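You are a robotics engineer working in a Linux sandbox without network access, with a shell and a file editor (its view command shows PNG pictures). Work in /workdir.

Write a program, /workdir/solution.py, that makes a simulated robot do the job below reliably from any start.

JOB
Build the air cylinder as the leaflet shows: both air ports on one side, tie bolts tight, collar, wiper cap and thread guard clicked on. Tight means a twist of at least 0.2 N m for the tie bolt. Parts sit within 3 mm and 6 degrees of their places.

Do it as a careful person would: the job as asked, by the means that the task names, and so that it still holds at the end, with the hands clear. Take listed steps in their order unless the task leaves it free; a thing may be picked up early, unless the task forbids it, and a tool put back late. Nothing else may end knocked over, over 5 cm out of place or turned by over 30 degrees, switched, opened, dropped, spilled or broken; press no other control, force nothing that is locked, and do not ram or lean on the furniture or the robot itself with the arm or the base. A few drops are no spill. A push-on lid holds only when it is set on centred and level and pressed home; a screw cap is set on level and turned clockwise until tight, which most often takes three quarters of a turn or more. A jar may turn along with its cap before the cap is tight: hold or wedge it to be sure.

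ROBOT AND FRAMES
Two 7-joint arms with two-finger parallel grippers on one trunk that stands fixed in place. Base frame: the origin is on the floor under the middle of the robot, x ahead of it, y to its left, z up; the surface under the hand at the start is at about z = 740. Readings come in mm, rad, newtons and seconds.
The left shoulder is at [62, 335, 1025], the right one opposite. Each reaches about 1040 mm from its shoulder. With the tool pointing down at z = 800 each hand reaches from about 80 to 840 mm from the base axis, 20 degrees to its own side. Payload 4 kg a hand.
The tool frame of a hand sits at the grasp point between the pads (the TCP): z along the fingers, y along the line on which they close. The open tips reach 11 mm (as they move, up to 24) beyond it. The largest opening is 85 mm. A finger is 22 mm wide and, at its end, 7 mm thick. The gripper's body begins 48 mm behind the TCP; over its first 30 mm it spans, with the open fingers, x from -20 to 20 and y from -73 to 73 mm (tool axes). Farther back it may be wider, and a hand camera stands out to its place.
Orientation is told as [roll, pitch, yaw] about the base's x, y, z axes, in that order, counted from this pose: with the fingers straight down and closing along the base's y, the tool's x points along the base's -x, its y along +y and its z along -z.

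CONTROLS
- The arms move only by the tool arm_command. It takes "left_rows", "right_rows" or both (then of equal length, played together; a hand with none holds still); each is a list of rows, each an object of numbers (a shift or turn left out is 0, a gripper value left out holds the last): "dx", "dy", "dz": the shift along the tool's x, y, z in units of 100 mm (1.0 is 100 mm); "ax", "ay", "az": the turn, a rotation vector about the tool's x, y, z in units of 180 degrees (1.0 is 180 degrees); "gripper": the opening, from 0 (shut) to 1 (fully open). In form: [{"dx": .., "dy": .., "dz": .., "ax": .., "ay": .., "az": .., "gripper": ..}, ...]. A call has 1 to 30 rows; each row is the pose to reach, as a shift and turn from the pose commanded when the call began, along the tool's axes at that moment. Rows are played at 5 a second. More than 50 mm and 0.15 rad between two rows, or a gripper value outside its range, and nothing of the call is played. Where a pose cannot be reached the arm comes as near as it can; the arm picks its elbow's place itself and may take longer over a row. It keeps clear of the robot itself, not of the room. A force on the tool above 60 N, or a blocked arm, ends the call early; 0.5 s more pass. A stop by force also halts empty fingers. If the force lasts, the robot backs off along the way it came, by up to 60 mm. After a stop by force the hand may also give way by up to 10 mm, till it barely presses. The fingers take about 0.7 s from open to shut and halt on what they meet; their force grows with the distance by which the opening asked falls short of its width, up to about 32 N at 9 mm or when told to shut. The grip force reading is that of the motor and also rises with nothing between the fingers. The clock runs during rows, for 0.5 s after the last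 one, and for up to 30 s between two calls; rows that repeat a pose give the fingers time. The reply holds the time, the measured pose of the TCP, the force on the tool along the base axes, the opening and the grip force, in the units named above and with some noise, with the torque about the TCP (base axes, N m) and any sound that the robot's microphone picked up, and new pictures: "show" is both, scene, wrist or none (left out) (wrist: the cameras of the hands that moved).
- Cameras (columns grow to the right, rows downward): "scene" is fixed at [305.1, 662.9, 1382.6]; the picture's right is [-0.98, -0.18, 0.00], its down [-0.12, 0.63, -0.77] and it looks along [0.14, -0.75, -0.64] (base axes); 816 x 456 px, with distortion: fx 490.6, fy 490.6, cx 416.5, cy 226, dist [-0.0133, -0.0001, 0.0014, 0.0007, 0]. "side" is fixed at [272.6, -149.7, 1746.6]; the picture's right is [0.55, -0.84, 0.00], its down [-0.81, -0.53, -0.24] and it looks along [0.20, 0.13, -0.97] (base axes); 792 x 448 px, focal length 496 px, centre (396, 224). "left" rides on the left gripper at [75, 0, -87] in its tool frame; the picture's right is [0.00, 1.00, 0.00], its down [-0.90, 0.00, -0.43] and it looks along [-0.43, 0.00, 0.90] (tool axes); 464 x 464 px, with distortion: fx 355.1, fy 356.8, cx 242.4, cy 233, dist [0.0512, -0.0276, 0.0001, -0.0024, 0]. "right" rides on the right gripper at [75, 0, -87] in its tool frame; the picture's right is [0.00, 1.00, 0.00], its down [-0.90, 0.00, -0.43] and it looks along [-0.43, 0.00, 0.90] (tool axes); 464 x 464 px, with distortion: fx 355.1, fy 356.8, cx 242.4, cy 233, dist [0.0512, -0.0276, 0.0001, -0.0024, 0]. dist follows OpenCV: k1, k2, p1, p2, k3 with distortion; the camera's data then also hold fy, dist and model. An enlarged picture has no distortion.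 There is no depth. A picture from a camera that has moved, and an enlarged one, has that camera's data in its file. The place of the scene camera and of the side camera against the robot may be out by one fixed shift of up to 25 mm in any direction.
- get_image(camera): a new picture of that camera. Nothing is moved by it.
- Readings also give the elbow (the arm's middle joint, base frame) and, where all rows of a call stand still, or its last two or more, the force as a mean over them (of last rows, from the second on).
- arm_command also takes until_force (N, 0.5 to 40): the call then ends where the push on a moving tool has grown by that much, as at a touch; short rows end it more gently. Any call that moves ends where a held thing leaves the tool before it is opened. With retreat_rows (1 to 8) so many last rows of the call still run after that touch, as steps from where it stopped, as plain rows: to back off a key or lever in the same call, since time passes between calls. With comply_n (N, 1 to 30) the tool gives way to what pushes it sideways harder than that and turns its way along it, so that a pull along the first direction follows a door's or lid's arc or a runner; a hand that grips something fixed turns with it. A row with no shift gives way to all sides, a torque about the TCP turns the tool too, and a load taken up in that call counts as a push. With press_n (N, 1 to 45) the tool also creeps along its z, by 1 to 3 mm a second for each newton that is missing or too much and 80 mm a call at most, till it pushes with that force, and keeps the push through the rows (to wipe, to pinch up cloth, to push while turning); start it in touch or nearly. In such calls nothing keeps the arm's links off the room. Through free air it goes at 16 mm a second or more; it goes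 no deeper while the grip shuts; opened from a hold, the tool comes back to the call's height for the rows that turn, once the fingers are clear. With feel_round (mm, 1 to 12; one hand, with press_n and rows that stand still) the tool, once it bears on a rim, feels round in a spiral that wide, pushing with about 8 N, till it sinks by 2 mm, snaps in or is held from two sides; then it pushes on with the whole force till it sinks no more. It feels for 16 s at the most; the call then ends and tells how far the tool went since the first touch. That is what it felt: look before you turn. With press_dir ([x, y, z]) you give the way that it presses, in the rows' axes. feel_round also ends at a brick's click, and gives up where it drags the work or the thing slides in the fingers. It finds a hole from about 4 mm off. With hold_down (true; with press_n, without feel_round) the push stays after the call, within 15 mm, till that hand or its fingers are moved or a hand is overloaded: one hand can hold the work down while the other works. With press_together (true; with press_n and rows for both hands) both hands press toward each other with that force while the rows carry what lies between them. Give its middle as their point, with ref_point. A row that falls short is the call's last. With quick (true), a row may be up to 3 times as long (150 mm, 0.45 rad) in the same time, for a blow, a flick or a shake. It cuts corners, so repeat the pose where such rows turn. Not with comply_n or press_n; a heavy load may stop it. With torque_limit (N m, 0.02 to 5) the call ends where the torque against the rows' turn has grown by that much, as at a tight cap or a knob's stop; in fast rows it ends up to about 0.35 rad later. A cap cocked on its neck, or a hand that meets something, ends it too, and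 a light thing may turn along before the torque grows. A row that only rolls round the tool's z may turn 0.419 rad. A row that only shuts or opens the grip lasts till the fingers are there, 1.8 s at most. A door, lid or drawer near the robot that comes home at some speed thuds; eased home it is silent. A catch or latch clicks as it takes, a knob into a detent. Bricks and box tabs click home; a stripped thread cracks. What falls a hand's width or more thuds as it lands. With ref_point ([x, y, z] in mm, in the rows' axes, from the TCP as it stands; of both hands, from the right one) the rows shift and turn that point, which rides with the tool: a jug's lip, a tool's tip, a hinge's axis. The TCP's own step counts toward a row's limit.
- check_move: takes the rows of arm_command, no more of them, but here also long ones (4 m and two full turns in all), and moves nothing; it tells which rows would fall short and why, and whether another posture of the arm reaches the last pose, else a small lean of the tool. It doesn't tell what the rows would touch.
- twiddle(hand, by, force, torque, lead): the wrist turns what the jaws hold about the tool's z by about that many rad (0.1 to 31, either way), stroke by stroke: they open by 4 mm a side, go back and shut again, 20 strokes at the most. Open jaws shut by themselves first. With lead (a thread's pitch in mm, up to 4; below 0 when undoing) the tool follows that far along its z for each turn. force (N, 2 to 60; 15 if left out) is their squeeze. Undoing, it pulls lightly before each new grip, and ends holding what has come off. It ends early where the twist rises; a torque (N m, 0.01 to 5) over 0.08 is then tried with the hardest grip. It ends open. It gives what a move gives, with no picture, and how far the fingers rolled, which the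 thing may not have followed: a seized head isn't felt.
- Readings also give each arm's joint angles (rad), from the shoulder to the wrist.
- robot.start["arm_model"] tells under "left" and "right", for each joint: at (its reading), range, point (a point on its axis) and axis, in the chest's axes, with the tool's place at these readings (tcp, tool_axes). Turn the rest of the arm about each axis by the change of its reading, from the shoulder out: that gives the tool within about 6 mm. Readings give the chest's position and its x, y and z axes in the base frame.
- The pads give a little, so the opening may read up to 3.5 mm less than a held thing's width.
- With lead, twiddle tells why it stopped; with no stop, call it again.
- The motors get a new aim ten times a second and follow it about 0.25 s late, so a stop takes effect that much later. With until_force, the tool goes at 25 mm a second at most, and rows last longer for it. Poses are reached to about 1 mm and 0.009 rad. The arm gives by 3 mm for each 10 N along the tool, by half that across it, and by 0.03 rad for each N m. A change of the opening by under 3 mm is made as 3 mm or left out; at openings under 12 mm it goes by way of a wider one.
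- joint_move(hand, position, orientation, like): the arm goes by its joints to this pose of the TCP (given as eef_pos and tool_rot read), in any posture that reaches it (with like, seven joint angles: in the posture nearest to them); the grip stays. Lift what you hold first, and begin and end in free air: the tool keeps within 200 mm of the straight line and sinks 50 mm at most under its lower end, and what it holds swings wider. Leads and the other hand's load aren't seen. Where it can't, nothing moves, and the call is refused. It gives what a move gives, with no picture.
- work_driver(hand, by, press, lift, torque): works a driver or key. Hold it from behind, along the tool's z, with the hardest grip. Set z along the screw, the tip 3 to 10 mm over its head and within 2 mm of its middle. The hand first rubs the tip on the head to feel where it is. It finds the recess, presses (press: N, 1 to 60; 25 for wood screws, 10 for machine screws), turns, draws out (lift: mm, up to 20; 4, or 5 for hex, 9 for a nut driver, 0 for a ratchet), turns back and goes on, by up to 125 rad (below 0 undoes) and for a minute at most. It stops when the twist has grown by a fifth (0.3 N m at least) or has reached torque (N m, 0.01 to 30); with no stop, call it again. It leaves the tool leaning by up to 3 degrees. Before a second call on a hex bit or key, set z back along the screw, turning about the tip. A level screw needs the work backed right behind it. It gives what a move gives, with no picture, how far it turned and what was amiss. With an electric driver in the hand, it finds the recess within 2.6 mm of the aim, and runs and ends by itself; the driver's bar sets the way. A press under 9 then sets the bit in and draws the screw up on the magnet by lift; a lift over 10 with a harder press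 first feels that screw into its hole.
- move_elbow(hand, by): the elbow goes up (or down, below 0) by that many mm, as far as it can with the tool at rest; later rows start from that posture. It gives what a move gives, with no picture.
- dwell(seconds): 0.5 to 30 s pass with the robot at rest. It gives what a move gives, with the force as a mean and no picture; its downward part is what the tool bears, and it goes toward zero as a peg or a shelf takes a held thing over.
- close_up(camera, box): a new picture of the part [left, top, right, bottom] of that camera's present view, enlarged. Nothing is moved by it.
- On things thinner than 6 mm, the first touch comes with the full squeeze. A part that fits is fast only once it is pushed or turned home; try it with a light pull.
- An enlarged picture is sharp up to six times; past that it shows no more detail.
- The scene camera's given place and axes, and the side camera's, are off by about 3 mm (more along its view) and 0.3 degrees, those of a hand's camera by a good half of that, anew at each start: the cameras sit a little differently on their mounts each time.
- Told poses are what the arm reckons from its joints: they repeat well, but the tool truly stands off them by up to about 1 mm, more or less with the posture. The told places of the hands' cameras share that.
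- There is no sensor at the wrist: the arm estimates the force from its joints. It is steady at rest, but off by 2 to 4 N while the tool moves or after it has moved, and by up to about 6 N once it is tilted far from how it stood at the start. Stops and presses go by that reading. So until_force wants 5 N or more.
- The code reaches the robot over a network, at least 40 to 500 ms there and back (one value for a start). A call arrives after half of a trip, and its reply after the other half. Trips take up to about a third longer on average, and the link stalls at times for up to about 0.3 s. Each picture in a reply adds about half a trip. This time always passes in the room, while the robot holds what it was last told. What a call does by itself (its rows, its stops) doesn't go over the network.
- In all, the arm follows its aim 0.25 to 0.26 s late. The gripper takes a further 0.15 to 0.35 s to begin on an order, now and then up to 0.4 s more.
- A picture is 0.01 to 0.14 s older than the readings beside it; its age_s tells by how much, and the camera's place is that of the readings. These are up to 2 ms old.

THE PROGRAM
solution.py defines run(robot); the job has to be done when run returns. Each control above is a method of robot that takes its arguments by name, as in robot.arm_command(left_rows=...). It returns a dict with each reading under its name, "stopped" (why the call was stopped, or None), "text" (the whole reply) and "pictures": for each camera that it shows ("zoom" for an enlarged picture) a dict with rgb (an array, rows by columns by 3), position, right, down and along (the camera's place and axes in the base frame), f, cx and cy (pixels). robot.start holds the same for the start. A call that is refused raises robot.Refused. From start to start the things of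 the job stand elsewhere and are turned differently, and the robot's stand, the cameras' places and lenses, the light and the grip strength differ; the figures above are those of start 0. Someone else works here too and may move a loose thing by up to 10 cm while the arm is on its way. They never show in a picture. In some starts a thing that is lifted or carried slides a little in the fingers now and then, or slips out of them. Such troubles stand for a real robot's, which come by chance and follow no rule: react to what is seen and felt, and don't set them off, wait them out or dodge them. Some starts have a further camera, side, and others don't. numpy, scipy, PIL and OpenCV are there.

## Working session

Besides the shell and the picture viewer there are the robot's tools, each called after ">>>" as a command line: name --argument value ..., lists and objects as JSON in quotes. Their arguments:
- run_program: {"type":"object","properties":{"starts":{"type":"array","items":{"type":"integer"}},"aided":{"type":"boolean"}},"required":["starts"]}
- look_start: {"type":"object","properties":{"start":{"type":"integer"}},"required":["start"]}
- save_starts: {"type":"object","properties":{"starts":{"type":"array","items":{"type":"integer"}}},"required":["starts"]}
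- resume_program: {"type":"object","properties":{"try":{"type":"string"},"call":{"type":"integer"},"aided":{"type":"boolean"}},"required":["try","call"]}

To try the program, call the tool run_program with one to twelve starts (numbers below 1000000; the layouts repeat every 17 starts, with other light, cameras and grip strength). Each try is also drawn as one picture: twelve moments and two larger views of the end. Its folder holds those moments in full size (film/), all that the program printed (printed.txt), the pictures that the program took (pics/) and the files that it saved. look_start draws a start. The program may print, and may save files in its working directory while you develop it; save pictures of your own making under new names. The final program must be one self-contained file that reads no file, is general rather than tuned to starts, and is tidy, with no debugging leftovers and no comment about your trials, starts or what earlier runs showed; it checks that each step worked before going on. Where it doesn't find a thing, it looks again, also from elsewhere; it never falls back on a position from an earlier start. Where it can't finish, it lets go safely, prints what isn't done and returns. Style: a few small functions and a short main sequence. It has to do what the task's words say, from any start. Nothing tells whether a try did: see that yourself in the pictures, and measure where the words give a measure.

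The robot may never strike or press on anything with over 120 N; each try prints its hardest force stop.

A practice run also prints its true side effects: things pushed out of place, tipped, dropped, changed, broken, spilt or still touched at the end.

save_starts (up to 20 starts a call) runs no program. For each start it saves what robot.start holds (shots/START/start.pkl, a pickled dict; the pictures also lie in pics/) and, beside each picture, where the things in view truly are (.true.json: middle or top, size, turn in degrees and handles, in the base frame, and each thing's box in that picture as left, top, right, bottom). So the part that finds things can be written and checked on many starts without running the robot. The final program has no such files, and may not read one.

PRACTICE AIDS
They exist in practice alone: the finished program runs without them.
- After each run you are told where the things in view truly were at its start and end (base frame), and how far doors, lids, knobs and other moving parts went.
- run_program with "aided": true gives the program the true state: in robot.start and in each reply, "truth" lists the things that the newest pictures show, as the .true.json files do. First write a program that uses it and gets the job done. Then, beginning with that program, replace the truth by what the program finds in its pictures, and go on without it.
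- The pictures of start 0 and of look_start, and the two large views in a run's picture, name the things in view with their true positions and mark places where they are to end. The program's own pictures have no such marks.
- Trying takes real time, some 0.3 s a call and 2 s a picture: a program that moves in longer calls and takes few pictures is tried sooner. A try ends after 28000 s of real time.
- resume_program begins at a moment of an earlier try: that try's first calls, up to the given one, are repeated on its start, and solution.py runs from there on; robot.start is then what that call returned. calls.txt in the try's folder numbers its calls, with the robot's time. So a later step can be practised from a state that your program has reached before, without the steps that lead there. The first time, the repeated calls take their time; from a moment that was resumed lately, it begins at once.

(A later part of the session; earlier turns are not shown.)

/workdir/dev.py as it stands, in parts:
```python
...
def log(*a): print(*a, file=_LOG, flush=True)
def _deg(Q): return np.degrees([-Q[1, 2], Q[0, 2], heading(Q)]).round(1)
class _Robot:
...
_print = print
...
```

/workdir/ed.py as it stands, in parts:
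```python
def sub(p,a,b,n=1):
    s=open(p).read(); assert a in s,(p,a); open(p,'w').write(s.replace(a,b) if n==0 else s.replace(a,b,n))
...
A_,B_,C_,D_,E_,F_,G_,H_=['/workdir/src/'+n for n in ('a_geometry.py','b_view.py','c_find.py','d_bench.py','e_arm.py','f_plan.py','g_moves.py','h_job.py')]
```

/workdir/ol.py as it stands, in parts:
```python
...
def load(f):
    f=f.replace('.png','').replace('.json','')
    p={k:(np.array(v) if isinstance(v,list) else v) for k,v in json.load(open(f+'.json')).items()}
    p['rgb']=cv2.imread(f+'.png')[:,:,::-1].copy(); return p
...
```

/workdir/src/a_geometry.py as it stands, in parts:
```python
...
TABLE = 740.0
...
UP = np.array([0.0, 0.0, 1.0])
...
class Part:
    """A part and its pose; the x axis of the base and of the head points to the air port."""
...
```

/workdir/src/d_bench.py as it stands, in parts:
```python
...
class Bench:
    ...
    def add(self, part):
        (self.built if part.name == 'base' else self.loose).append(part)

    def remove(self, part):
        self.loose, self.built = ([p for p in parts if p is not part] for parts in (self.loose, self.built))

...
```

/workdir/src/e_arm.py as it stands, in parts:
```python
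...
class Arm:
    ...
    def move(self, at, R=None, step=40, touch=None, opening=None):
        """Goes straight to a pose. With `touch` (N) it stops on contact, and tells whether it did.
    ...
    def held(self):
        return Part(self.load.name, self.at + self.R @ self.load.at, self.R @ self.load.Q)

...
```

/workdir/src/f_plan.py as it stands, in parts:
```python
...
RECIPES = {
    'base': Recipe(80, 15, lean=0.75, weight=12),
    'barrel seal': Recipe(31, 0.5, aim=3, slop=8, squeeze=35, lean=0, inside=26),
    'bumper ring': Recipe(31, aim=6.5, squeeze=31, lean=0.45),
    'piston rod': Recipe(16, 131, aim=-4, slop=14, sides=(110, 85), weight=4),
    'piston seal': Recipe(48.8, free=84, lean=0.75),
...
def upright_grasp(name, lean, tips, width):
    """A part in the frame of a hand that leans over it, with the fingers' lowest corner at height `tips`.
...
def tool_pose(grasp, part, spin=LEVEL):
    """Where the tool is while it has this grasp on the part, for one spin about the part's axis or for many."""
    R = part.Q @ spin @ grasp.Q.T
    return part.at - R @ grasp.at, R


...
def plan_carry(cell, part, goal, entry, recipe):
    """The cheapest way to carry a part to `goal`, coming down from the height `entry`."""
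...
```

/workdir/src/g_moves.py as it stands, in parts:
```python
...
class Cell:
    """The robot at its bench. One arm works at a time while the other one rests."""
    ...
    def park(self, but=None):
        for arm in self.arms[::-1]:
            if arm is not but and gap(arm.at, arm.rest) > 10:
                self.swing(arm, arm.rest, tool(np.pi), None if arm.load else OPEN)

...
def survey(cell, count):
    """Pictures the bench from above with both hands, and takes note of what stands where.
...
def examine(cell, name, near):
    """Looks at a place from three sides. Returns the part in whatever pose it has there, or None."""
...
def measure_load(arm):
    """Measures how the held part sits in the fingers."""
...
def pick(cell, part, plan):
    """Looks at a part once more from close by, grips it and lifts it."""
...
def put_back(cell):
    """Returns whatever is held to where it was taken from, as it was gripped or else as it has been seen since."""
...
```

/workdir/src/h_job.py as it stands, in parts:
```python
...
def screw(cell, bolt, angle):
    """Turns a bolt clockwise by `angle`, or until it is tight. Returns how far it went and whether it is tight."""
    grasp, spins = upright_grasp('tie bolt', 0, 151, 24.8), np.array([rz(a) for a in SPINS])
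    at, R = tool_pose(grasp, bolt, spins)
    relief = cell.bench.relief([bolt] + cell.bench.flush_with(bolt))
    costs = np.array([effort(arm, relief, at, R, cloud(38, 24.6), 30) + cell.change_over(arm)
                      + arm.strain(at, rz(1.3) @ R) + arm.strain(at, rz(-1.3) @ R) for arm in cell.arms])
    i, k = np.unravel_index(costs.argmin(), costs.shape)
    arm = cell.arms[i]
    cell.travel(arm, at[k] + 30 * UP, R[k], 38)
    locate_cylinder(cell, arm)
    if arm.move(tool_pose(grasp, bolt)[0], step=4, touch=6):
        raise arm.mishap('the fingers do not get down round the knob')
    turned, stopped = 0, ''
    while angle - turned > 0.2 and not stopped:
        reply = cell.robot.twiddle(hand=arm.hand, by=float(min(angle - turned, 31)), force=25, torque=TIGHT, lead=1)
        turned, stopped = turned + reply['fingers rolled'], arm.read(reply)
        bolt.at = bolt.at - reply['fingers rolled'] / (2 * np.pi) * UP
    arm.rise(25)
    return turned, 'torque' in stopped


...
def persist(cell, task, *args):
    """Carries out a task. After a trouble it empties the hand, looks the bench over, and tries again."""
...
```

```bash
cd /workdir; cat lg.sh st.sh; for r in 039_81 040_87 040_92 047_103; do echo "=== $r"; d=runs/${r%_*}_start${r#*_}; grep -n -A9 '>> pick bumper' $d/log.txt | cut -c1-200; done
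```

```text
#!/bin/bash
# lg.sh run_start from to
d=$(ls -d runs/${1/_/_start})
awk -v a=$2 -v b=$3 '/^  #/{c=substr($1,2)+0} c>=a && c<=b' $d/log.txt | sed -e 's/arm_c/c/; s/until_force=/uf/; s/  */ /g' | cut -c1-${4:-170}
#!/bin/bash
# st.sh run_start step [width]
d=$(ls -d runs/${1/_/_start})
awk -v s="==== step $2 " 'index($0,s)==1{f=1;next} /^====/{f=0} f' $d/log.txt | awk '/^  #/{c=$1} /^(<<|>>|!!)/{print c,$0}' | grep -v -E 'measure_load|<< load|>> inspect|cal|survey|best_plan' | sed -e 's/array//g; s/  */ /g; s/\[ /[/g' | cut -c1-${3:-150}
=== 039_81
124:>> pick bumper ring [ 560.4  -108.05  740.  ] right cost 0.1 lean 0.0 rise 0
125-  #92 arm_c r t255.5 n4  p[536.2, -24.8, 974.2] F[-0.5, 0.2, -0.6] w85.3
126-  #93 joint r t268.2 n0  p[560.7, -107.9, 970.3] F[-1.8, 0.8, 1.5] w85.3
127-  #94 arm_c r t275.4 n5 until_force=12 p[560.5, -108.4, 815.0] F[0.7, 1.2, 1.1] w54.5
128-  #95 close_up right
129-    fit bumper ring [ 556.98 -107.86  739.68] moved [-3.41  0.19 -0.32] rot [ 0.  0. -0.] score 0.64 col 0.23 vis 1.00
130-  #96 arm_c r t277.3 n2  p[556.8, -107.3, 804.6] F[-0.3, 0.2, 0.1] w54.5
131-  #97 arm_c r t280.5 n12 until_force=6 p[557.3, -107.7, 764.6] F[1.2, -0.3, 1.4] w54.5
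132-  #98 arm_c r t282.7 n4  p[557.4, -107.7, 764.8] F[1.2, -0.4, 1.3] w31.3
133-  #99 arm_c r t284.7 n6  p[557.0, -108.0, 784.6] F[1.4, 0.7, -0.7] w31.3
--
206:>> pick bumper ring [487.48 -83.66 740.  ] right cost 0.3 lean 0.07 rise 0
207-  #155 arm_c r t453.2 n3  p[523.1, -19.8, 971.5] F[0.4, 2.3, 1.5] w85.3
208-  #156 joint r t455.0 n0  p[488.1, -82.5, 971.5] F[-0.7, 0.8, 1.2] w85.3
209-  #157 arm_c r t462.2 n5 until_force=12 p[488.3, -82.5, 815.7] F[-0.1, 1.1, 0.2] w54.5
210-  #158 close_up right
211-    fit bumper ring [487.49 -83.94 739.87] moved [ 0.01 -0.29 -0.13] rot [ 0. -0.  0.] score 0.66 col 0.82 vis 1.00
212-  #159 arm_c r t463.9 n2  p[488.7, -83.3, 805.6] F[-0.6, 0.3, 1.1] w54.5
213-  #160 arm_c r t467.1 n12 until_force=6 p[488.6, -82.8, 765.5] F[0.1, 0.7, 0.0] w54.5
214-  #161 arm_c r t469.3 n4  p[488.8, -82.6, 766.1] F[0.1, 0.6, 2.0] w30.7
215-  #162 arm_c r t471.3 n6  p[489.0, -82.5, 786.0] F[-0.4, 1.0, 0.3] w30.7
=== 040_87
124:>> pick bumper ring [422.87  80.9  740.  ] right cost 0.4 lean 0.0 rise 0
125-  #91 arm_c r t270.8 n4  p[537.8, 35.9, 973.9] F[0.1, -0.1, -1.4] w85.3
126-  #92 joint r t272.9 n0  p[422.1, 81.6, 970.0] F[0.3, -3.0, -2.0] w85.3
127-  #93 arm_c r t280.2 n5 until_force=12 p[422.4, 80.7, 815.1] F[-0.5, -2.5, -1.3] w54.3
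128-  #94 close_up right
129-    fit bumper ring [423.29  77.38 739.82] moved [ 0.42 -3.52 -0.18] rot [-0.  0. -0.] score 0.72 col 0.96 vis 1.00
130-  #95 arm_c r t282.1 n2  p[423.7, 76.8, 804.4] F[-1.1, -1.7, 0.1] w54.3
131-  #96 arm_c r t285.5 n12 until_force=6 p[422.8, 77.3, 765.0] F[0.9, -2.4, 0.2] w54.3
132-  #97 arm_c r t287.7 n4  p[422.8, 77.4, 765.2] F[1.0, -2.4, 0.2] w31.2
133-  #98 arm_c r t289.8 n6  p[423.2, 76.9, 784.9] F[1.2, -2.2, -3.4] w31.2
--
209:>> pick bumper ring [384.25  20.22 740.  ] left cost 0.5 lean 0.07 rise 0
210-  #156 arm_c l t454.8 n3  p[314.5, 1.3, 972.3] F[-0.4, -0.2, -1.6] w85.3
211-  #157 joint l t461.2 n0  p[385.3, 19.5, 971.4] F[-0.3, -1.2, -0.4] w85.3
212-  #158 arm_c l t468.5 n5 until_force=12 p[385.1, 19.2, 815.4] F[-1.3, -0.3, -0.2] w54.3
213-  #159 close_up left
214-    fit bumper ring [384.94  20.13 739.79] moved [ 0.69 -0.09 -0.21] rot [-0. -0. -0.] score 0.74 col 0.88 vis 1.00
215-  #160 arm_c l t470.4 n2  p[385.6, 19.1, 805.4] F[-0.4, 0.5, -0.6] w54.3
216-  #161 arm_c l t473.6 n12 until_force=6 p[385.8, 19.3, 765.1] F[-0.4, -0.2, -0.6] w54.3
217-  #162 arm_c l t475.9 n4  p[386.0, 19.2, 766.0] F[-1.6, -0.6, 1.2] w30.4
218-  #163 arm_c l t478.0 n6  p[385.4, 18.6, 785.6] F[0.3, -0.8, -1.4] w30.4
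=== 040_92
159:>> pick bumper ring [ 467.24 -127.25  740.  ] right cost 0.5 lean 0.07 rise 0
160-  #118 arm_c r t305.7 n4  p[546.6, -104.3, 973.7] F[2.0, -1.0, -3.0] w85.1
161-  #119 joint r t312.2 n0  p[468.6, -125.7, 971.6] F[0.4, -0.3, -0.7] w85.1
162-  #120 arm_c r t319.3 n5 until_force=12 p[468.0, -126.2, 814.9] F[-0.3, 0.7, 0.9] w54.4
163-  #121 close_up right
164-    fit bumper ring [ 464.97 -129.08  740.11] moved [-2.27 -1.83  0.11] rot [ 0. -0. -0.] score 0.68 col 0.41 vis 1.00
165-  #122 arm_c r t320.7 n2  p[466.4, -128.4, 805.4] F[0.1, 0.3, -0.1] w54.4
166-  #123 arm_c r t323.8 n12 until_force=6 p[466.3, -127.8, 765.2] F[0.9, 0.7, -1.1] w54.4
167-  #124 arm_c r t325.6 n4  p[466.2, -127.8, 765.2] F[0.9, 0.7, -1.0] w31.1
168-  #125 arm_c r t327.4 n6  p[466.3, -128.2, 785.7] F[0.1, 0.1, -3.2] w31.1
--
242:>> pick bumper ring [ 522.4  -177.77  740.  ] right cost 0.8 lean 0.15 rise 0
243-  #181 arm_c r t482.4 n3  p[421.6, -149.1, 973.4] F[0.0, 1.5, 0.2] w85.1
244-  #182 joint r t489.9 n0  p[525.4, -177.6, 971.5] F[-0.7, 1.4, -2.8] w85.1
245-  #183 arm_c r t496.9 n5 until_force=12 p[525.5, -177.8, 816.2] F[0.1, 1.2, 0.1] w54.4
246-  #184 close_up right
247-    fit bumper ring [ 522.58 -177.83  739.99] moved [ 0.18 -0.06 -0.01] rot [ 0. -0.  0.] score 0.69 col 0.63 vis 1.00
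248-  #185 arm_c r t498.3 n2  p[526.2, -177.4, 806.0] F[0.8, 1.7, 1.9] w54.4
249-  #186 arm_c r t501.4 n12 until_force=6 p[525.8, -177.1, 765.8] F[-1.4, 0.7, -0.3] w54.4
250-  #187 arm_c r t503.4 n4  p[525.9, -177.1, 766.2] F[-1.5, 1.0, 0.0] w30.8
251-  #188 arm_c r t505.2 n6  p[526.0, -177.4, 785.9] F[1.5, 0.6, -1.3] w30.8
=== 047_103
120:>> pick bumper ring [446.62 287.37 740.  ] left cost 0.7 lean 0.15 rise 0
121-  #88 arm_c l t247.0 n4  p[495.2, 66.9, 974.1] F[1.0, -0.2, 0.9] w85.1
122-  #89 joint l t249.5 n0  p[449.5, 287.4, 972.7] F[-0.2, 0.8, 1.2] w85.1
123-  #90 arm_c l t256.7 n5 until_force=12 p[449.6, 287.2, 816.4] F[0.1, -0.6, 0.9] w54.5
124-  #91 close_up left
125-    fit bumper ring [445.23 288.22 739.96] moved [-1.39  0.85 -0.04] rot [ 0. -0. -0.] score 0.76 col 0.98 vis 1.00
126-  #92 arm_c l t258.1 n2  p[448.1, 287.8, 806.4] F[0.3, 0.0, 1.7] w54.5
127-  #93 arm_c l t261.2 n12 until_force=6 p[448.8, 287.9, 766.6] F[0.2, -0.2, 1.2] w54.5
128-  #94 arm_c l t263.2 n4  p[448.8, 287.8, 766.7] F[0.2, -0.2, 1.2] w31.3
129-  #95 arm_c l t265.1 n6  p[448.7, 288.4, 786.4] F[-0.5, -1.4, 0.7] w31.3
--
210:>> pick bumper ring [495.22 240.37 740.  ] left cost 1.0 lean 0.15 rise 0
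211-  #157 arm_c l t421.0 n4  p[494.8, 66.9, 973.9] F[0.0, 0.0, 1.2] w85.1
212-  #158 joint l t423.9 n0  p[498.0, 239.9, 972.3] F[-0.8, -0.4, 0.9] w85.1
213-  #159 arm_c l t431.1 n5 until_force=12 p[497.8, 239.6, 816.3] F[0.1, -0.9, 0.3] w54.5
214-  #160 close_up left
215-    fit bumper ring [494.68 240.34 739.78] moved [-0.54 -0.03 -0.22] rot [-0. -0. -0.] score 0.76 col 0.98 vis 1.00
216-  #161 arm_c l t432.6 n2  p[497.7, 239.0, 806.2] F[-0.4, -0.6, 0.5] w54.5
217-  #162 arm_c l t435.7 n12 until_force=6 p[497.5, 239.8, 765.7] F[-1.1, 0.1, 0.7] w54.5
218-  #163 arm_c l t437.8 n4  p[497.9, 239.5, 766.4] F[-1.3, 0.0, 0.3] w30.8
219-  #164 arm_c l t439.7 n6  p[497.9, 239.3, 786.0] F[0.3, 0.1, 0.3] w30.8
```

```bash
cd /workdir; cat src/a_geometry.py
```

```text
"""Assembles the air cylinder of the leaflet with two arms and their hand cameras.

Parts are found and measured by fitting their known outlines to the pictures. Grasps and paths
are chosen against a height map of the bench. Lengths are in mm, angles in rad; a pose is a
point and a rotation matrix, and the point of a part is the middle of its underside.
"""
from dataclasses import dataclass, replace
from functools import lru_cache
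from itertools import product

import cv2
import numpy as np
from scipy.optimize import least_squares
from scipy.spatial.transform import Rotation

TABLE = 740.0
LEVEL = np.eye(3)
UP = np.array([0.0, 0.0, 1.0])
DOWN = np.diag([-1.0, 1.0, -1.0])
SPINS = np.radians(np.arange(0, 360, 15))


class Trouble(Exception):
    """A step did not work out."""


# ---------------------------------------------------------------- geometry

def turn(vector):
    return Rotation.from_rotvec(vector).as_matrix()


def rz(angle):
    c, s = np.cos(angle), np.sin(angle)
    return np.array([[c, -s, 0], [s, c, 0], [0, 0, 1]])


def ry(angle):
    c, s = np.cos(angle), np.sin(angle)
    return np.array([[c, 0, s], [0, 1, 0], [-s, 0, c]])


def tool(yaw, lean=0.0):
    """Fingers down, leaning about their closing line so that the camera comes lower."""
    return rz(yaw) @ ry(-lean) @ DOWN


def unit(v):
    return v / (np.linalg.norm(v, axis=-1, keepdims=True) + 1e-9)


def gap(a, b):
    """Distance as seen from above."""
    return np.linalg.norm((np.asarray(a) - b)[..., :2], axis=-1)


def within(area, P):
    """Whether points lie over an area, given as its x range and its y range."""
    low, high = np.transpose(area)
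    return ((P[..., :2] > low) & (P[..., :2] < high)).all(-1)


def heading(Q):
    return np.arctan2(Q[1, 0], Q[0, 0])


def tilt(Q):
    return np.arccos(np.clip(Q[2, 2], -1, 1))


def along(axis):
    """A frame with this z axis and a level y axis."""
    return rz(np.arctan2(axis[1], axis[0])) @ ry(np.arccos(np.clip(unit(axis)[2], -1, 1)))


def circle(r, z=0.0, n=16):
    a = np.linspace(0, 2 * np.pi, n, endpoint=False)
    return np.c_[r * np.cos(a), r * np.sin(a), np.full(n, z)]


def drum(r, low, high):
    return np.vstack([circle(r, low), circle(r, high)])


def box(xs, ys, zs, step=np.inf):
    """Corners of a box, or points about `step` apart on its faces."""
    axes = [np.linspace(a, b, max(2, int(np.ceil(abs(b - a) / step)) + 1)) for a, b in (xs, ys, zs)]
    P = np.array(list(product(*axes)))
    return P[((P == P.min(0)) | (P == P.max(0))).any(1)]


# ---------------------------------------------------------------- the parts

class Shape:
    """A turned profile (radius, height), on a square plate with four bolt holes if `plate` is its top."""

    def __init__(self, profile, face, colour, hulls=None, plate=None, light=None):
        self.profile, self.plate = np.array(profile, float), plate
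        self.radius, self.height = self.profile.max(0)
        self.face, self.colour, self.light = face, colour, light or (-0.5 if colour is METAL else -1.2, 9)
        self.hulls = hulls or [drum(self.radius, 0, self.height)]
        self.middle = self.height / 2 * UP
        self.reversible = {(r, round(self.height - z, 1)) for r, z in profile} == {(r, round(z, 1)) for r, z in profile}
        section = np.zeros((int(self.height * 10) + 3, int(self.radius * 10) + 3), np.uint8)
        cv2.fillPoly(section, [np.round(self.profile * 10).astype(np.int32)], 1)
        self.section = cv2.erode(section, np.ones((3, 3)))

    def edges(self, eye):
        """Points and tangents of the edges that are seen from `eye`, in the part's own frame."""
        curves = []

        def hoop(r, z, middle=(0, 0, 0)):
            P = circle(r, z, int(16 + 2.5 * r))
            curves.append((P + middle, unit(np.cross(UP, P))))

        def line(a, b):
            steps = np.linspace(0, 1, int(np.linalg.norm(b - a) / 2) + 3)[1:-1, None]
            curves.append((a + steps * (b - a), 0 * steps + unit(b - a)))

        for (r, z), (r2, z2) in zip(self.profile, np.roll(self.profile, -1, 0)):
            if r > 0 and (self.plate is None or z >= self.plate):
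                hoop(r, z)
            if r == r2 and z2 > z + 2 and gap(eye, 0) > r > 0:
                for side in (-1, 1):
                    Q = rz(np.arctan2(eye[1], eye[0]) + side * np.arccos(r / gap(eye, 0)))
                    line(Q @ [r, 0, z], Q @ [r, 0, z2])
        for k in range(4 if self.plate else 0):
            Q = rz(k * np.pi / 2)
            line(Q @ [39.8, -39.8, self.plate], Q @ [39.8, 39.8, self.plate])
            hoop(4.7, self.plate, Q @ HOLE)
            hoop(3.2, self.plate - 1.5, Q @ HOLE)
        P, T = map(np.vstack, zip(*curves))
        steps = np.geomspace(0.4, max(self.height, 2 * self.radius), 50)[:, None]
        X = P[:, None] + unit(eye - P)[:, None] * steps
        i, j = np.round(X[..., 2] * 10).astype(int), np.round(gap(X, 0) * 10).astype(int)
        inside = (i >= 0) & (i < self.section.shape[0]) & (j < self.section.shape[1])
        seen = ~(self.section[i * inside, j * inside] * inside).any(1)
        return P[seen], T[seen]


def ring(outer, bore, height, colour, bevel=1.0, bore_bevel=1.0, **looks):
    a, b, c, d = bore / 2, outer / 2, bore_bevel, bevel
    profile = [(a + c, 0), (b - d, 0), (b, d), (b, height - d), (b - d, height), (a + c, height), (a, height - c), (a, c)]
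    return Shape(profile, (a, b, height - 0.5), colour, **looks)


HOLE = np.array([30.0, 30.0, 0.0])
METAL = (0.02, -0.03)
KNOB = Shape([(0, 133), (7.2, 133), (7.2, 147), (12.65, 147), (12.65, 159.1), (11.45, 160.2), (0, 160.2)],
             (0, 11.4, 160), METAL, hulls=[drum(12.7, 133, 160.2)], light=(-9, 0.3))
THREAD = Shape([(0, 0), (2.9, 0.2), (2.95, 16), (3, 133), (0, 133)], (0, 3, 16), METAL)  # its two ends, without the flanks
STUB = Shape([(0, 0), (3, 0), (3, 11), (0, 11)], (0, 3, 11), METAL)
# face: inner radius, outer radius and height of what shows from above; colour: log red/green, log blue/green;
# light: the range of its log brightness against the bench.
SHAPES = {
    'base': Shape([(0, 34), (24.6, 34), (24.6, 38.8), (23.4, 40), (12, 40), (12, 44), (11, 45), (9.7, 45), (8.5, 43.8),
                   (8.5, 21), (0, 21)], (26, 38, 34), METAL, plate=34,
                  hulls=[box((-40, 40), (-60, 60), (0, 10), 12), box((-40, 40), (-40, 40), (0, 34)), drum(25, 34, 40),
                         drum(12, 40, 45), box((40, 56), (-8, 8), (12, 30))]),
    'barrel seal': ring(57, 50, 4, (0.29, 0.42), 0.9, 1.1),
    'bumper ring': ring(40, 25, 8, (0.32, -0.65)),
    'piston rod': Shape([(0, 0), (7, 0), (8, 1), (8, 24), (24, 24), (24, 28.5), (23.5, 29), (12, 29), (12, 64),
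                         (10.5, 65.5), (8, 65.5), (8, 159.5), (5.8, 161), (5.8, 175), (4.8, 176), (0, 176)], (13, 24, 28), METAL,
                        hulls=[drum(24, 24, 29), drum(12, 0, 65), drum(8, 65, 160), drum(6, 160, 176)]),
    'piston seal': Shape([(13.5, 0), (15, 0), (16.8, 2), (24, 0), (24.4, 0.8), (23, 4.5), (24.4, 8.2), (24, 9), (16.8, 7),
                          (15, 9), (13.5, 9), (12.5, 8), (12.5, 1)], (12.5, 24.4, 8.5), (-0.44, 0.37)),
    'guide ring': ring(48.8, 25, 10, METAL, 0.9),
    'magnet ring': ring(47, 25, 8, (0.29, -0.16), light=(-0.7, 0.35)),
    'piston disc': ring(48.3, 16.8, 8, METAL, 1.1),
    'collar': ring(28, 16.8, 11, (0.17, -0.56), 0.8),
    'barrel': ring(57, 50, 96, METAL, 0.2, 1.4),
    'stepped seal': Shape([(20.5, 0), (23, 0), (24.5, 1.5), (24.5, 6), (28.5, 6), (28.5, 8.5), (28, 9), (21.5, 9),
                           (20.5, 8)], (20.5, 28.5, 8.5), (-0.57, -0.37)),
    'head': Shape([(16.9, 26), (16.9, 37.7), (16.6, 38), (12.8, 38), (12, 37.2), (12, 18), (8.5, 18), (8.5, 0), (16.9, 0)],
                  (19, 38, 26), METAL, plate=26,
                  hulls=[box((-40, 40), (-40, 40), (0, 26), 12), drum(17, 26, 38), box((40, 56), (-8, 8), (6, 24))]),
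    'tie bolt': Shape([(0, 0), (2.5, 0), (3, 0.5), (3, 16), (3, 133), *KNOB.profile[1:]], KNOB.face, METAL,
                      hulls=[drum(3, 0, 133), *KNOB.hulls], light=(-9, -0.1)),
    'guide bush': ring(23.2, 16.8, 26, (0.26, -0.4), 0.8, 0.8),
    'wiper cap': Shape([(15.5, 0), (16.2, 0.7), (16.2, 11), (14.2, 13), (8.4, 13), (8.4, 10), (13, 10), (13, 0)],
                       (8.4, 16, 12), (-0.65, -0.02)),
    'thread guard': Shape([(0, 15), (6, 15), (6, 0.8), (6.8, 0), (8.6, 0), (9.5, 0.9), (9.5, 16.2), (8, 17.7), (0, 17.7)],
                          (0, 9.4, 16.5), (0.9, 0.0)),
}


@dataclass(eq=False)
class Part:
    """A part and its pose; the x axis of the base and of the head points to the air port."""
    name: str
    at: np.ndarray
    Q: np.ndarray

    @property
    def shape(self):
        return SHAPES[self.name]

    @property
    def upright(self):
        return tilt(self.Q) < 0.2

    @property
    def gauge(self):
        """The shape by which it is measured; of a standing bolt little shows but the knob."""
        return KNOB if self.name == 'tie bolt' and self.upright else self.shape

    @property
    def middle(self):
        return self.point(self.shape.middle)

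    def point(self, local):
        return self.at + np.asarray(local, float) @ self.Q.T

    def solids(self):
        return [self.point(hull) for hull in self.shape.hulls]

    def raised(self, height):
        return Part(self.name, self.at + height * UP, self.Q)

    def reversed(self):
        """Its pose if the other end is taken for its underside."""
        return self.point(2 * self.shape.middle), self.Q @ DOWN

    def showpiece(self):
        """Points round that portion of the part by which it is measured."""
        if self.shape.plate:
            return self.point(box((-40, 40), (-40, 40), (self.shape.plate, self.shape.height)))
        return self.point(np.vstack(self.gauge.hulls))
```

```bash
cd /workdir; cat build.py; cat dev.py; cat x7.py; cat ed.py
```

```text
# usage: build.py [final] [skip] [last=N] [resume=runs/dir:step]
import sys,glob,pickle
a=dict((x.split('=')+[1])[:2] for x in sys.argv[1:])
s=''.join(open(f).read() for f in sorted(glob.glob('/workdir/src/*.py')))
if 'final' not in a:
    res=None
    if 'resume' in a:
        d,k=a['resume'].split(':'); res=pickle.load(open(d+'/dev.pkl','rb'))['states'][int(k)]; print('resume at call',res['call'])
    s+=f"\n\nSKIP={'skip' in a}; LAST={a.get('last',99)}; RESUME={res!r}\n"+open('/workdir/dev.py').read()
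    if 'extra' in a: s+=open(a['extra']).read()
compile(s,'solution.py','exec'); open('/workdir/solution.py','w').write(s); print(len(s.split('\n')),'lines')


# ================= development only
import time as _time, pickle as _pickle, base64 as _b64, traceback as _tb, os as _os
np.set_printoptions(precision=2, suppress=True, linewidth=250)
_LOG = open('log.txt', 'w'); _S = dict(calls=0, t=0, depth=0)
def log(*a): print(*a, file=_LOG, flush=True)
def _deg(Q): return np.degrees([-Q[1, 2], Q[0, 2], heading(Q)]).round(1)
class _Robot:
    def __init__(s, r): s.r = r; s.start = r.start; s.Refused = r.Refused
    def __getattr__(s, name):
        def call(**kw):
            _S['calls'] += 1
            try: r = getattr(s.r, name)(**kw)
            except s.r.Refused as e:
                log(f"  #{_S['calls']} {name} REFUSED {e}"); raise
            _S.setdefault('replies', {})[_S['calls']] = (name, {k: ({c: {x: y for x, y in p.items() if x != 'rgb'} for c, p in v.items()} if k == 'pictures' else v) for k, v in r.items()})
            _S['t'] = r.get('t', _S['t']); h = kw.get('hand') or kw.get('camera') or ('left' if 'left_rows' in kw else 'right')
            if name in ('close_up', 'get_image'): log(f"  #{_S['calls']} {name} {h}")
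            else:
                extra = ' '.join(f'{k}={kw[k]}' for k in ('until_force', 'press_n', 'by') if k in kw)
                log(f"  #{_S['calls']} {name[:5]} {h[0]} t{r['t']} n{len(kw.get(h + '_rows', []))} {extra} p{r[h + '_eef_pos']} F{r[h + '_force']} w{r[h + '_width']}",
                    *([f"rolled {r['fingers rolled']}"] if 'fingers rolled' in r else []), *(['STOP ' + r['stopped'][:70]] if r['stopped'] else []), *([f"HEARD {r['heard']}"] if r.get('heard') else []))
            return r
        return call
_read = Arm.read
def _read2(self, reply, aim=None):
    old = getattr(self, 'aim', None)
    try: return _read(self, reply, aim)
    finally:
        if aim and old and not reply['stopped']: _S.setdefault('errs', []).append((np.linalg.norm(aim[0] - old[0]), *(self.at - aim[0]), *Rotation.from_matrix(self.R @ aim[1].T).as_rotvec()))
        if 'short' in reply['text'] or 'not reach' in reply['text']: log('   TEXT', [l for l in reply['text'].split('\n') if 'short' in l])
Arm.read = _read2
_fit = View.fit
def _fit2(self, shape, at, Q, *a, **k):
    r = _fit(self, shape, at, Q, *a, **k); name = ([n for n in SHAPES if SHAPES[n] is shape] + ['tie bolt'])[0]; p = Part(name, r[0], r[1])
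    try: extra = f'col {colour_match(self, p):.2f} vis {self.in_sight(p):.2f}'
    except Exception: extra = ''
    log(f"    fit {name} {r[0]} moved {r[0] - at} rot {_deg(r[1])} score {r[2]:.2f} {extra}")
    _S.setdefault('fits', []).append((_S['calls'], name, at, Q, r[0], r[1], r[2], self.eye, self.axes, self.grey, np.packbits(self.hidden)))
    return r
View.fit = _fit2
_search = View.search
def _search2(self, shape, at, Q, reach, pivot=np.inf):
    r = _search(self, shape, at, Q, reach, pivot)
    if pivot < 1000:
        log(f'    tip search {reach} moved {r[0] - at} score {r[1]:.2f}')
        if reach < 10: _S.setdefault('fits', []).append((_S['calls'], 'tip', at, Q, r[0], Q, r[1], self.eye, self.axes, self.grey, np.packbits(self.hidden)))
    return r
View.search = _search2
def _wrap(name, show):
    f = globals()[name]
    def g(*a, **k):
        log(f'>> {name}', show(*a, **k)); r = f(*a, **k)
        if name in ('inspect',): log(f'<< {name}', r and (r.at - a[1]().at, _deg(r.Q @ a[1]().Q.T)))
        if name in ('survey',):
            log('<< survey missing', a[0].bench.missing(), 'rack', a[0].bench.rack[0], '; '.join(f'{p.name} {p.at.round()} {tilt(p.Q):.2f}' for p in a[0].bench.built + a[0].bench.loose))
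        if name == 'calibrate': log('<< cal', a[1].correction)
        if name == 'measure_load': log('<< load', a[0].load.at, 'world tilt', _deg(a[0].held().Q))
        if name == 'measure_tip': log('<< tip', a[0].held().at, _S.get('last_search'))
        if name == 'screw': log('<< screw', r)
        return r
    globals()[name] = g
def _lean(plan, part): return round(float(np.arccos(-tool_pose(plan.grasp, part)[1][2, 2])), 2)
_wrap('pick', lambda c, part, plan: f'{part.name} {part.at} {plan.arm.hand} cost {plan.cost:.1f} lean {_lean(plan, part)} rise {plan.rise:.0f}')
_wrap('put', lambda c, plan, goal, entry: f'goal {goal().at} entry {entry:.0f}')
for _n in ('inspect', 'survey', 'calibrate', 'measure_load', 'measure_tip', 'screw', 'press_home', 'set_aside'): _wrap(_n, lambda *a, **k: '')
_persist = persist
def _dump(cell):
    b = cell.bench; P = lambda L: [(p.name, p.at.tolist(), p.Q.tolist()) for p in L]
    return dict(rack=[x.tolist() for x in b.rack], leaflet=[x.tolist() for x in b.leaflet], loose=P(b.loose), built=P(b.built),
                arms=[(a.correction.tolist(), a.grey.tolist(), a.mount.tolist(), {k: a.lens[k] for k in ('f', 'cx', 'cy')}) for a in cell.arms])
def persist(cell, task, *args):
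    _S['step'] = _S.get('step', -1) + 1
    if RESUME and _S['step'] < RESUME['step']: return
    if RESUME and _S['step'] == RESUME['step']:
        b = cell.bench; P = lambda L: [Part(n, np.array(a), np.array(Q)) for n, a, Q in L]
        b.rack, b.leaflet = [tuple(map(np.array, RESUME[k])) for k in ('rack', 'leaflet')]; b.loose, b.built = P(RESUME['loose']), P(RESUME['built'])
        for a, (c, g, m, l) in zip(cell.arms, RESUME['arms']): a.correction, a.grey, a.mount = np.array(c), np.array(g), np.array(m)
    log(f"==== step {_S['step']} {task.__name__} {args} call {_S['calls']} t {_S['t']} real {_time.time() - _S['t0']:.0f}")
    if cell.bench.rack: _S.setdefault('states', {})[_S['step']] = dict(_dump(cell), step=_S['step'], call=_S['calls'])
    if _S['step'] > LAST: raise Trouble('stop')
    if task is tighten and SKIP: return
    return _persist(cell, task, *args)
_print = print
def print(*a, **k):
    if 'file' not in k: log('!!', *a); _print(f"[{_S.get('step')}#{_S['calls']}]", str(a[0])[:90])
    else: _print(*a, **k)
_run = run
_judge = judge
def judge(view, part, reach):
    r = _judge(view, part, reach)
    if reach in (0.7, 2.5) and _S.get('judged') is not None: _S['judged'].append((r[0], r[1], view))
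    return r
_inspect = inspect
def inspect(cell, goal):
    _S['judged'] = []; r = _inspect(cell, goal)
    judged, _S['judged'] = _S['judged'], None
    if judged:
        s, p, v = max(judged, key=lambda t: t[0]); log(f'   judged {s:.2f} dz {p.at[2] - goal().at[2]:.1f} col {colour_match(v, p):.2f} vis {v.in_sight(p):.2f}')
        if r is None: _S.setdefault('fits', []).append((_S['calls'], p.name, goal().at, p.Q, p.at, p.Q, s, v.eye, v.axes, v.grey, np.packbits(v.hidden)))
    return r
def run(robot):
    _S['t0'] = _time.time()
    if RESUME:
        _S['calls'] = RESUME['call']
        robot.start['pictures'] = {h: dict(RESUME['arms'][i][3], rgb=np.zeros((464, 464, 3))) for i, h in enumerate(('left', 'right'))}
    try: _run(_Robot(robot))
    except Exception:
        log(_tb.format_exc()); _print(_tb.format_exc()[-500:])
    _pickle.dump({k: _S.get(k) for k in ('fits', 'states', 'errs', 'replies', 'exams')}, open('dev.pkl', 'wb'))
    import resource; _print('MB', resource.getrusage(resource.RUSAGE_SELF).ru_maxrss // 1024, 't', _S['t'], 'real', round(_time.time() - _S['t0']), 'calls', _S['calls'])
_identify = Bench.identify
def _identify2(self, views, name, near):
    t0 = _time.time(); r = _identify(self, views, name, near)
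    log(f'<< identify {name} near {np.round(near)} views {len(views)} score {r[0]:.2f}', r[1] and (r[1].middle, r[1].Q[:, 2]), f'{_time.time() - t0:.0f}s')
    P = lambda L: [(p.name, p.at, p.Q) for p in L]
    _S.setdefault('exams', []).append(dict(call=_S['calls'], name=name, near=near, score=r[0], part=r[1] and (r[1].at, r[1].Q), bench=(self.rack, self.leaflet, P(self.loose), P(self.built)),
        views=[(v.told, v.eye, v.axes, v.grey, np.packbits(v.hand)) for v in views]))
    return r
Bench.identify = _identify2
_plan_aside = plan_aside
def plan_aside(cell, part):
    t0 = _time.time(); r = _plan_aside(cell, part)
    log(f'<< plan_aside {part.name} cost {r[0].cost:.1f}', r[1] and (r[1].at, r[1].Q[:, 2], r[0].recipe.width), f'{_time.time() - t0:.0f}s'); return r
_best_plan = best_plan
def best_plan(*a):
    t0 = _time.time(); r = _best_plan(*a); log(f'<< best_plan cost {r[0].cost:.1f} {_time.time() - t0:.0f}s'); return r

# experiment: lean the soft rings on the base or turn them over, then lay them flat again
def _truth(cell, name):
    r = cell.robot.get_image(camera='side' if 'side' in cell.robot.start['pictures'] else 'scene')
    return [(np.round(t['centre']).tolist(), round(t.get('tilt', 0))) for t in r.get('truth') or [] if t['name'] == name]
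def run(robot):
    _S['t0'] = _time.time(); r = _Robot(robot); cell = Cell(r); b = cell.bench
    try:
        persist(cell, get_ready)
        for name, how, dist, slant in (('stepped seal', 'lean', 60, 0.7), ('stepped seal', 'flip', 0, 2.0), ('stepped seal', 'lean', 35, 0.3)):
            _S['step'] += 1; log(f"==== step {_S['step']} {name} {how}")
            try:
                part = next(p for p in b.loose if p.name == name)
                recipe = RECIPES[name] if how == 'lean' else SPARE_HOLDS[name]
                best = (Plan(np.inf), None)
                for yaw in (SPINS[::3] if how == 'flip' else heading(b.base.Q) + np.array([0.5, 1, 1.5]) * np.pi):
                    goal = Part(name, b.base.at + rz(yaw) @ [dist, 0, 52], rz(yaw) @ ry(slant)) if how == 'lean' else free_spots(cell, part, rz(yaw) @ ry(-slant))[0][1].raised(15)
                    plan = plan_carry(cell, part, goal, TABLE, replace(recipe, aim=0))
                    best = min(best, (plan, goal), key=lambda t: t[0].cost)
                plan, goal = best
                if not plan.arm: _print(name, 'no plan to tip'); continue
                pick(cell, part, plan); arm = plan.arm; w = arm.width
                cell.travel(arm, *tool_pose(arm.load, goal, plan.spin)); arm.let_go()
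                survey(cell, 0); t0 = _truth(cell, name); retrieve(cell, name); out = []
                for _ in range(3):
                    part = next((p for p in b.loose if p.name == name), None)
                    if part is None: out.append('lost'); break
                    out.append(f'{part.middle.round()} {np.degrees(tilt(part.Q)):.0f}')
                    if part.upright and part.at[2] < 743: break
                    plan, spot = plan_aside(cell, part)
                    if not plan.arm: out.append('no plan'); break
                    set_aside(cell, part, plan, spot); out.append(f'(c{plan.cost:.0f} w{plan.recipe.width} h{plan.arm.hold} to {np.degrees(tilt(spot.Q)):.0f})')
                cell.park(); _print(name, how, 'w', w, t0, *out, _truth(cell, name))
            except cell.faults as f:
                print(f'{name}: {f}'); put_back(cell)
        cell.park()
    except Exception:
        log(_tb.format_exc()); _print(_tb.format_exc()[-500:])
    _pickle.dump({k: _S.get(k) for k in ('fits', 'states', 'errs', 'replies', 'exams')}, open('dev.pkl', 'wb'))
def sub(p,a,b,n=1):
    s=open(p).read(); assert a in s,(p,a); open(p,'w').write(s.replace(a,b) if n==0 else s.replace(a,b,n))
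def between(p,a,b,new):
    s=open(p).read(); i=s.index(a); j=s.index(b,i) if b else len(s); open(p,'w').write(s[:i]+new+s[j:])
A_,B_,C_,D_,E_,F_,G_,H_=['/workdir/src/'+n for n in ('a_geometry.py','b_view.py','c_find.py','d_bench.py','e_arm.py','f_plan.py','g_moves.py','h_job.py')]
```

```bash
cd /workdir; ./lg.sh 047_105 640 652 190; echo; ./lg.sh 047_106 196 208 190; echo; ./lg.sh 047_106 660 672 190; echo; ./lg.sh 047_108 294 302 190
```

```text
 #640 c r t2284.0 n5 p[490.1, 46.5, 964.9] F[-0.6, -0.9, 0.2] w37.6
<< screw (0.017, True)
==== step 18 mount ('guide bush', 152) call 640 t 2284.0 real 1551
<< best_plan cost 2.0 0s
>> pick guide bush [ 605.84 -168.86 740. ] right cost 2.0 lean 0.0 rise 0
 #641 c r t2285.4 n2 p[490.0, 46.3, 970.6] F[-0.4, -1.0, -0.6] w37.6
 #642 joint r t2291.5 n0 p[605.6, -168.6, 970.8] F[-0.1, -1.4, -0.4] w37.6
 #643 c r t2298.0 n5 uf12 p[605.6, -169.4, 831.8] F[-0.1, -1.4, 0.2] w37.6
 #644 close_up right
 fit guide bush [ 603.35 -171.66 739.3 ] moved [-2.49 -2.8 -0.7 ] rot [-0. -0. -0.] score 0.70 col 0.91 vis 1.00
 #645 c r t2299.5 n2 p[603.3, -171.5, 821.8] F[0.2, -0.3, 0.7] w37.6
 #646 c r t2302.7 n12 uf6 p[602.8, -172.0, 781.7] F[-0.3, -0.5, 0.1] w37.6
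 #647 c r t2304.8 n4 p[602.8, -172.0, 781.9] F[-0.4, -0.6, 0.1] w0.0
 #648 c r t2307.1 n4 p[602.8, -171.9, 781.9] F[-0.5, -0.7, 0.2] w36.7
!! Trouble: the fingers missed the guide bush
>> survey 
 #649 c r t2309.1 n6 p[602.7, -171.2, 971.5] F[-0.7, -0.8, -0.4] w36.7
 #650 joint r t2312.6 n0 p[240.0, -330.0, 1120.3] F[-0.4, -0.5, -0.6] w36.7
 #651 c r t2314.5 n2 uf12 p[239.9, -329.8, 1120.3] F[-0.3, -0.4, -0.5] w85.2
 #652 joint l t2317.6 n0 p[419.9, 179.6, 1079.3] F[-1.4, 0.3, 1.2] w85.2

 #196 close_up left
 fit base [518.88 95.29 740.29] moved [0.32 0.31 0.29] rot [ -0. -0. -177.2] score 0.82 col 0.97 vis 0.36
>> pick magnet ring [385.75 312.35 740. ] left cost 3.0 lean 0.75 rise 0
 #197 c l t511.7 n4 p[486.3, 62.9, 973.9] F[0.6, 0.9, -1.2] w85.3
 #198 joint l t514.8 n0 p[385.8, 305.2, 975.4] F[0.6, -2.6, -2.9] w85.3
 #199 c l t522.0 n6 uf12 p[385.8, 305.6, 814.9] F[-0.7, -1.1, -0.6] w61.2
 #200 close_up left
 fit magnet ring [384.22 309.06 739.68] moved [-1.53 -3.29 -0.32] rot [-0. 0. 0.] score 0.55 col 0.99 vis 1.00
 #201 c l t523.1 n2 p[384.7, 302.0, 804.4] F[-0.8, -1.6, -0.5] w61.2
 #202 c l t526.1 n12 uf6 p[384.0, 301.6, 764.2] F[0.9, -0.3, -0.6] w61.2
 #203 c l t528.2 n4 p[384.6, 301.3, 765.1] F[0.4, 0.3, -1.4] w0.0
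 #204 c l t530.4 n4 p[383.9, 301.6, 764.1] F[0.2, -2.4, -1.0] w61.2
!! Trouble: the fingers missed the magnet ring
>> survey 
 #205 c l t532.4 n7 p[383.7, 301.8, 975.8] F[0.6, -0.4, -1.5] w61.2
 #206 joint l t535.0 n0 p[240.1, 330.1, 1120.4] F[0.8, 0.2, -3.3] w61.2
 #207 c l t536.4 n2 uf12 p[240.0, 330.1, 1120.1] F[0.4, -1.6, -3.1] w85.3
 #208 joint l t539.2 n0 p[420.0, 179.5, 1078.8] F[-0.2, 4.3, -2.4] w85.3

 #660 c l t2185.5 n2 uf12 p[550.8, 66.8, 969.5] F[1.0, 0.9, -1.3] w37.4
 #661 close_up left
 fit head [519.65 95.22 870.49] moved [-0.01 0.1 -0.51] rot [ -0. -0. -176.7] score 0.66 col 0.85 vis 0.24
 #662 c l t2188.0 n9 uf6 p[551.5, 67.1, 939.4] F[0.5, -1.2, 1.7] w37.4
 #663 twidd l t2205.5 n0 by=2.5 p[551.0, 67.0, 939.5] F[-0.3, 0.4, -1.4] w37.4 rolled 2.496
 #664 c l t2207.1 n5 p[550.6, 67.5, 964.3] F[-1.0, 0.2, -1.5] w37.4
<< screw (2.496, False)
>> screw 
 #665 c l t2208.0 n2 p[550.7, 67.4, 970.6] F[0.0, 1.5, 0.5] w37.4
 #666 joint l t2209.6 n0 p[488.1, 123.0, 971.0] F[2.5, -1.1, -1.7] w37.4
 #667 c l t2210.6 n2 uf12 p[488.1, 123.3, 969.6] F[3.0, -1.3, -2.2] w37.4
 #668 close_up left
 fit head [519.85 94.49 870.82] moved [ 0.21 -0.73 -0.18] rot [ -0. -0. -177.7] score 0.64 col 0.93 vis 0.49
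 #669 c l t2213.2 n9 uf6 p[488.2, 123.2, 940.1] F[-2.4, 1.7, 1.3] w37.4 STOP stopped in row 9 (left hand): the force on the tool changed by as much
!! Trouble: the fingers do not get down round the knob
>> survey 
 #670 c l t2214.2 n2 p[488.3, 123.0, 971.2] F[0.9, 0.0, -1.3] w37.4
 #671 joint l t2217.2 n0 p[239.5, 330.1, 1119.9] F[-0.6, 0.0, 0.9] w37.4
 #672 c l t2218.8 n2 uf12 p[240.0, 329.7, 1119.9] F[-0.9, 1.8, 0.5] w85.3

 #294 joint l t775.5 n0 p[497.2, 68.5, 973.4] F[1.2, 1.7, 1.0] w85.3
 #295 c l t780.4 n4 uf12 p[497.0, 68.8, 873.1] F[0.8, -0.4, 1.8] w85.3
 #296 close_up left
 fit base [527.94 101.33 740.35] moved [-0.97 0.96 0.35] rot [ 0. -0. -149.5] score 0.86 col 0.78 vis 0.37
>> pick piston seal [475.15 278.97 740. ] left cost 3.1 lean 0.75 rise 0
 #297 c l t782.1 n4 p[497.0, 68.2, 974.1] F[0.6, 1.2, 1.5] w85.3
 #298 joint l t784.6 n0 p[471.9, 272.9, 975.2] F[0.9, 1.1, 2.5] w85.3
 #299 c l t791.9 n6 uf12 p[471.2, 272.9, 814.4] F[-0.5, -0.3, 2.1] w63.2
 #300 close_up left
 fit piston seal [480.65 287.76 739.96] moved [ 5.5 8.78 -0.04] rot [-0. 0. 0.] score 0.02 col 0.09 vis 1.00
!! Trouble: the piston seal is not where it was
>> survey 
 #301 c l t794.1 n6 p[471.7, 273.2, 975.7] F[-1.1, -0.3, 2.9] w63.2
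 #302 joint l t797.6 n0 p[240.0, 330.3, 1120.3] F[-0.5, -0.9, 0.1] w63.2
```

```bash
cd /workdir; cp -r src src_bak6; python3 - <<'E'
from ed import *
sub(H_,"""    if arm.move(tool_pose(grasp, bolt)[0], step=4, touch=6):
""","""    knob = tool_pose(grasp, bolt)[0]
    if arm.move(knob, step=4, touch=6) and arm.at[2] > knob[2] + 2.5:
""")
E
cat > x9.py <<'E'

# experiment: leaning holds on the bumper ring
def run(robot):
    _S['t0'] = _time.time(); r = _Robot(robot); cell = Cell(r); b = cell.bench
    name = 'bumper ring'
    global grasps
    try:
        persist(cell, get_ready)
        for lean, tips in product((0.3, -0.3, 0.45, -0.45), (1, 0, -0.7)):
            _S['step'] += 1; log(f"==== step {_S['step']} {name} {lean} {tips}")
            try:
                part = next(p for p in b.loose if p.name == name)
                recipe = replace(RECIPES[name], tips=tips, aim=0)
                grasps = lambda n, rc: [(0, upright_grasp(n, lean, rc.tips, rc.width))]
                plan = plan_carry(cell, part, Part(name, part.at + UP, part.Q), TABLE, recipe)
                if not plan.arm: _print(lean, tips, 'no plan'); continue
                pick(cell, part, plan); arm = plan.arm; w = arm.width; l0 = arm.load.at
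                measure_load(arm)
                _print(lean, tips, arm.hand, 'held w', w, (arm.load.at - l0).round(1), _deg(arm.held().Q))
                put_back(cell)
            except cell.faults as f:
                _print(lean, tips, f'{f}'); put_back(cell); 
                part = next(p for p in b.loose if p.name == name)
                b.remove(part); seen = examine(cell, name, part.middle)
                if seen: b.add(seen)
                else: b.add(part); survey(cell, 0)
        cell.park()
    except Exception:
        log(_tb.format_exc()); _print(_tb.format_exc()[-500:])
E
python3 build.py extra=x9.py
```

```text
1967 lines
```

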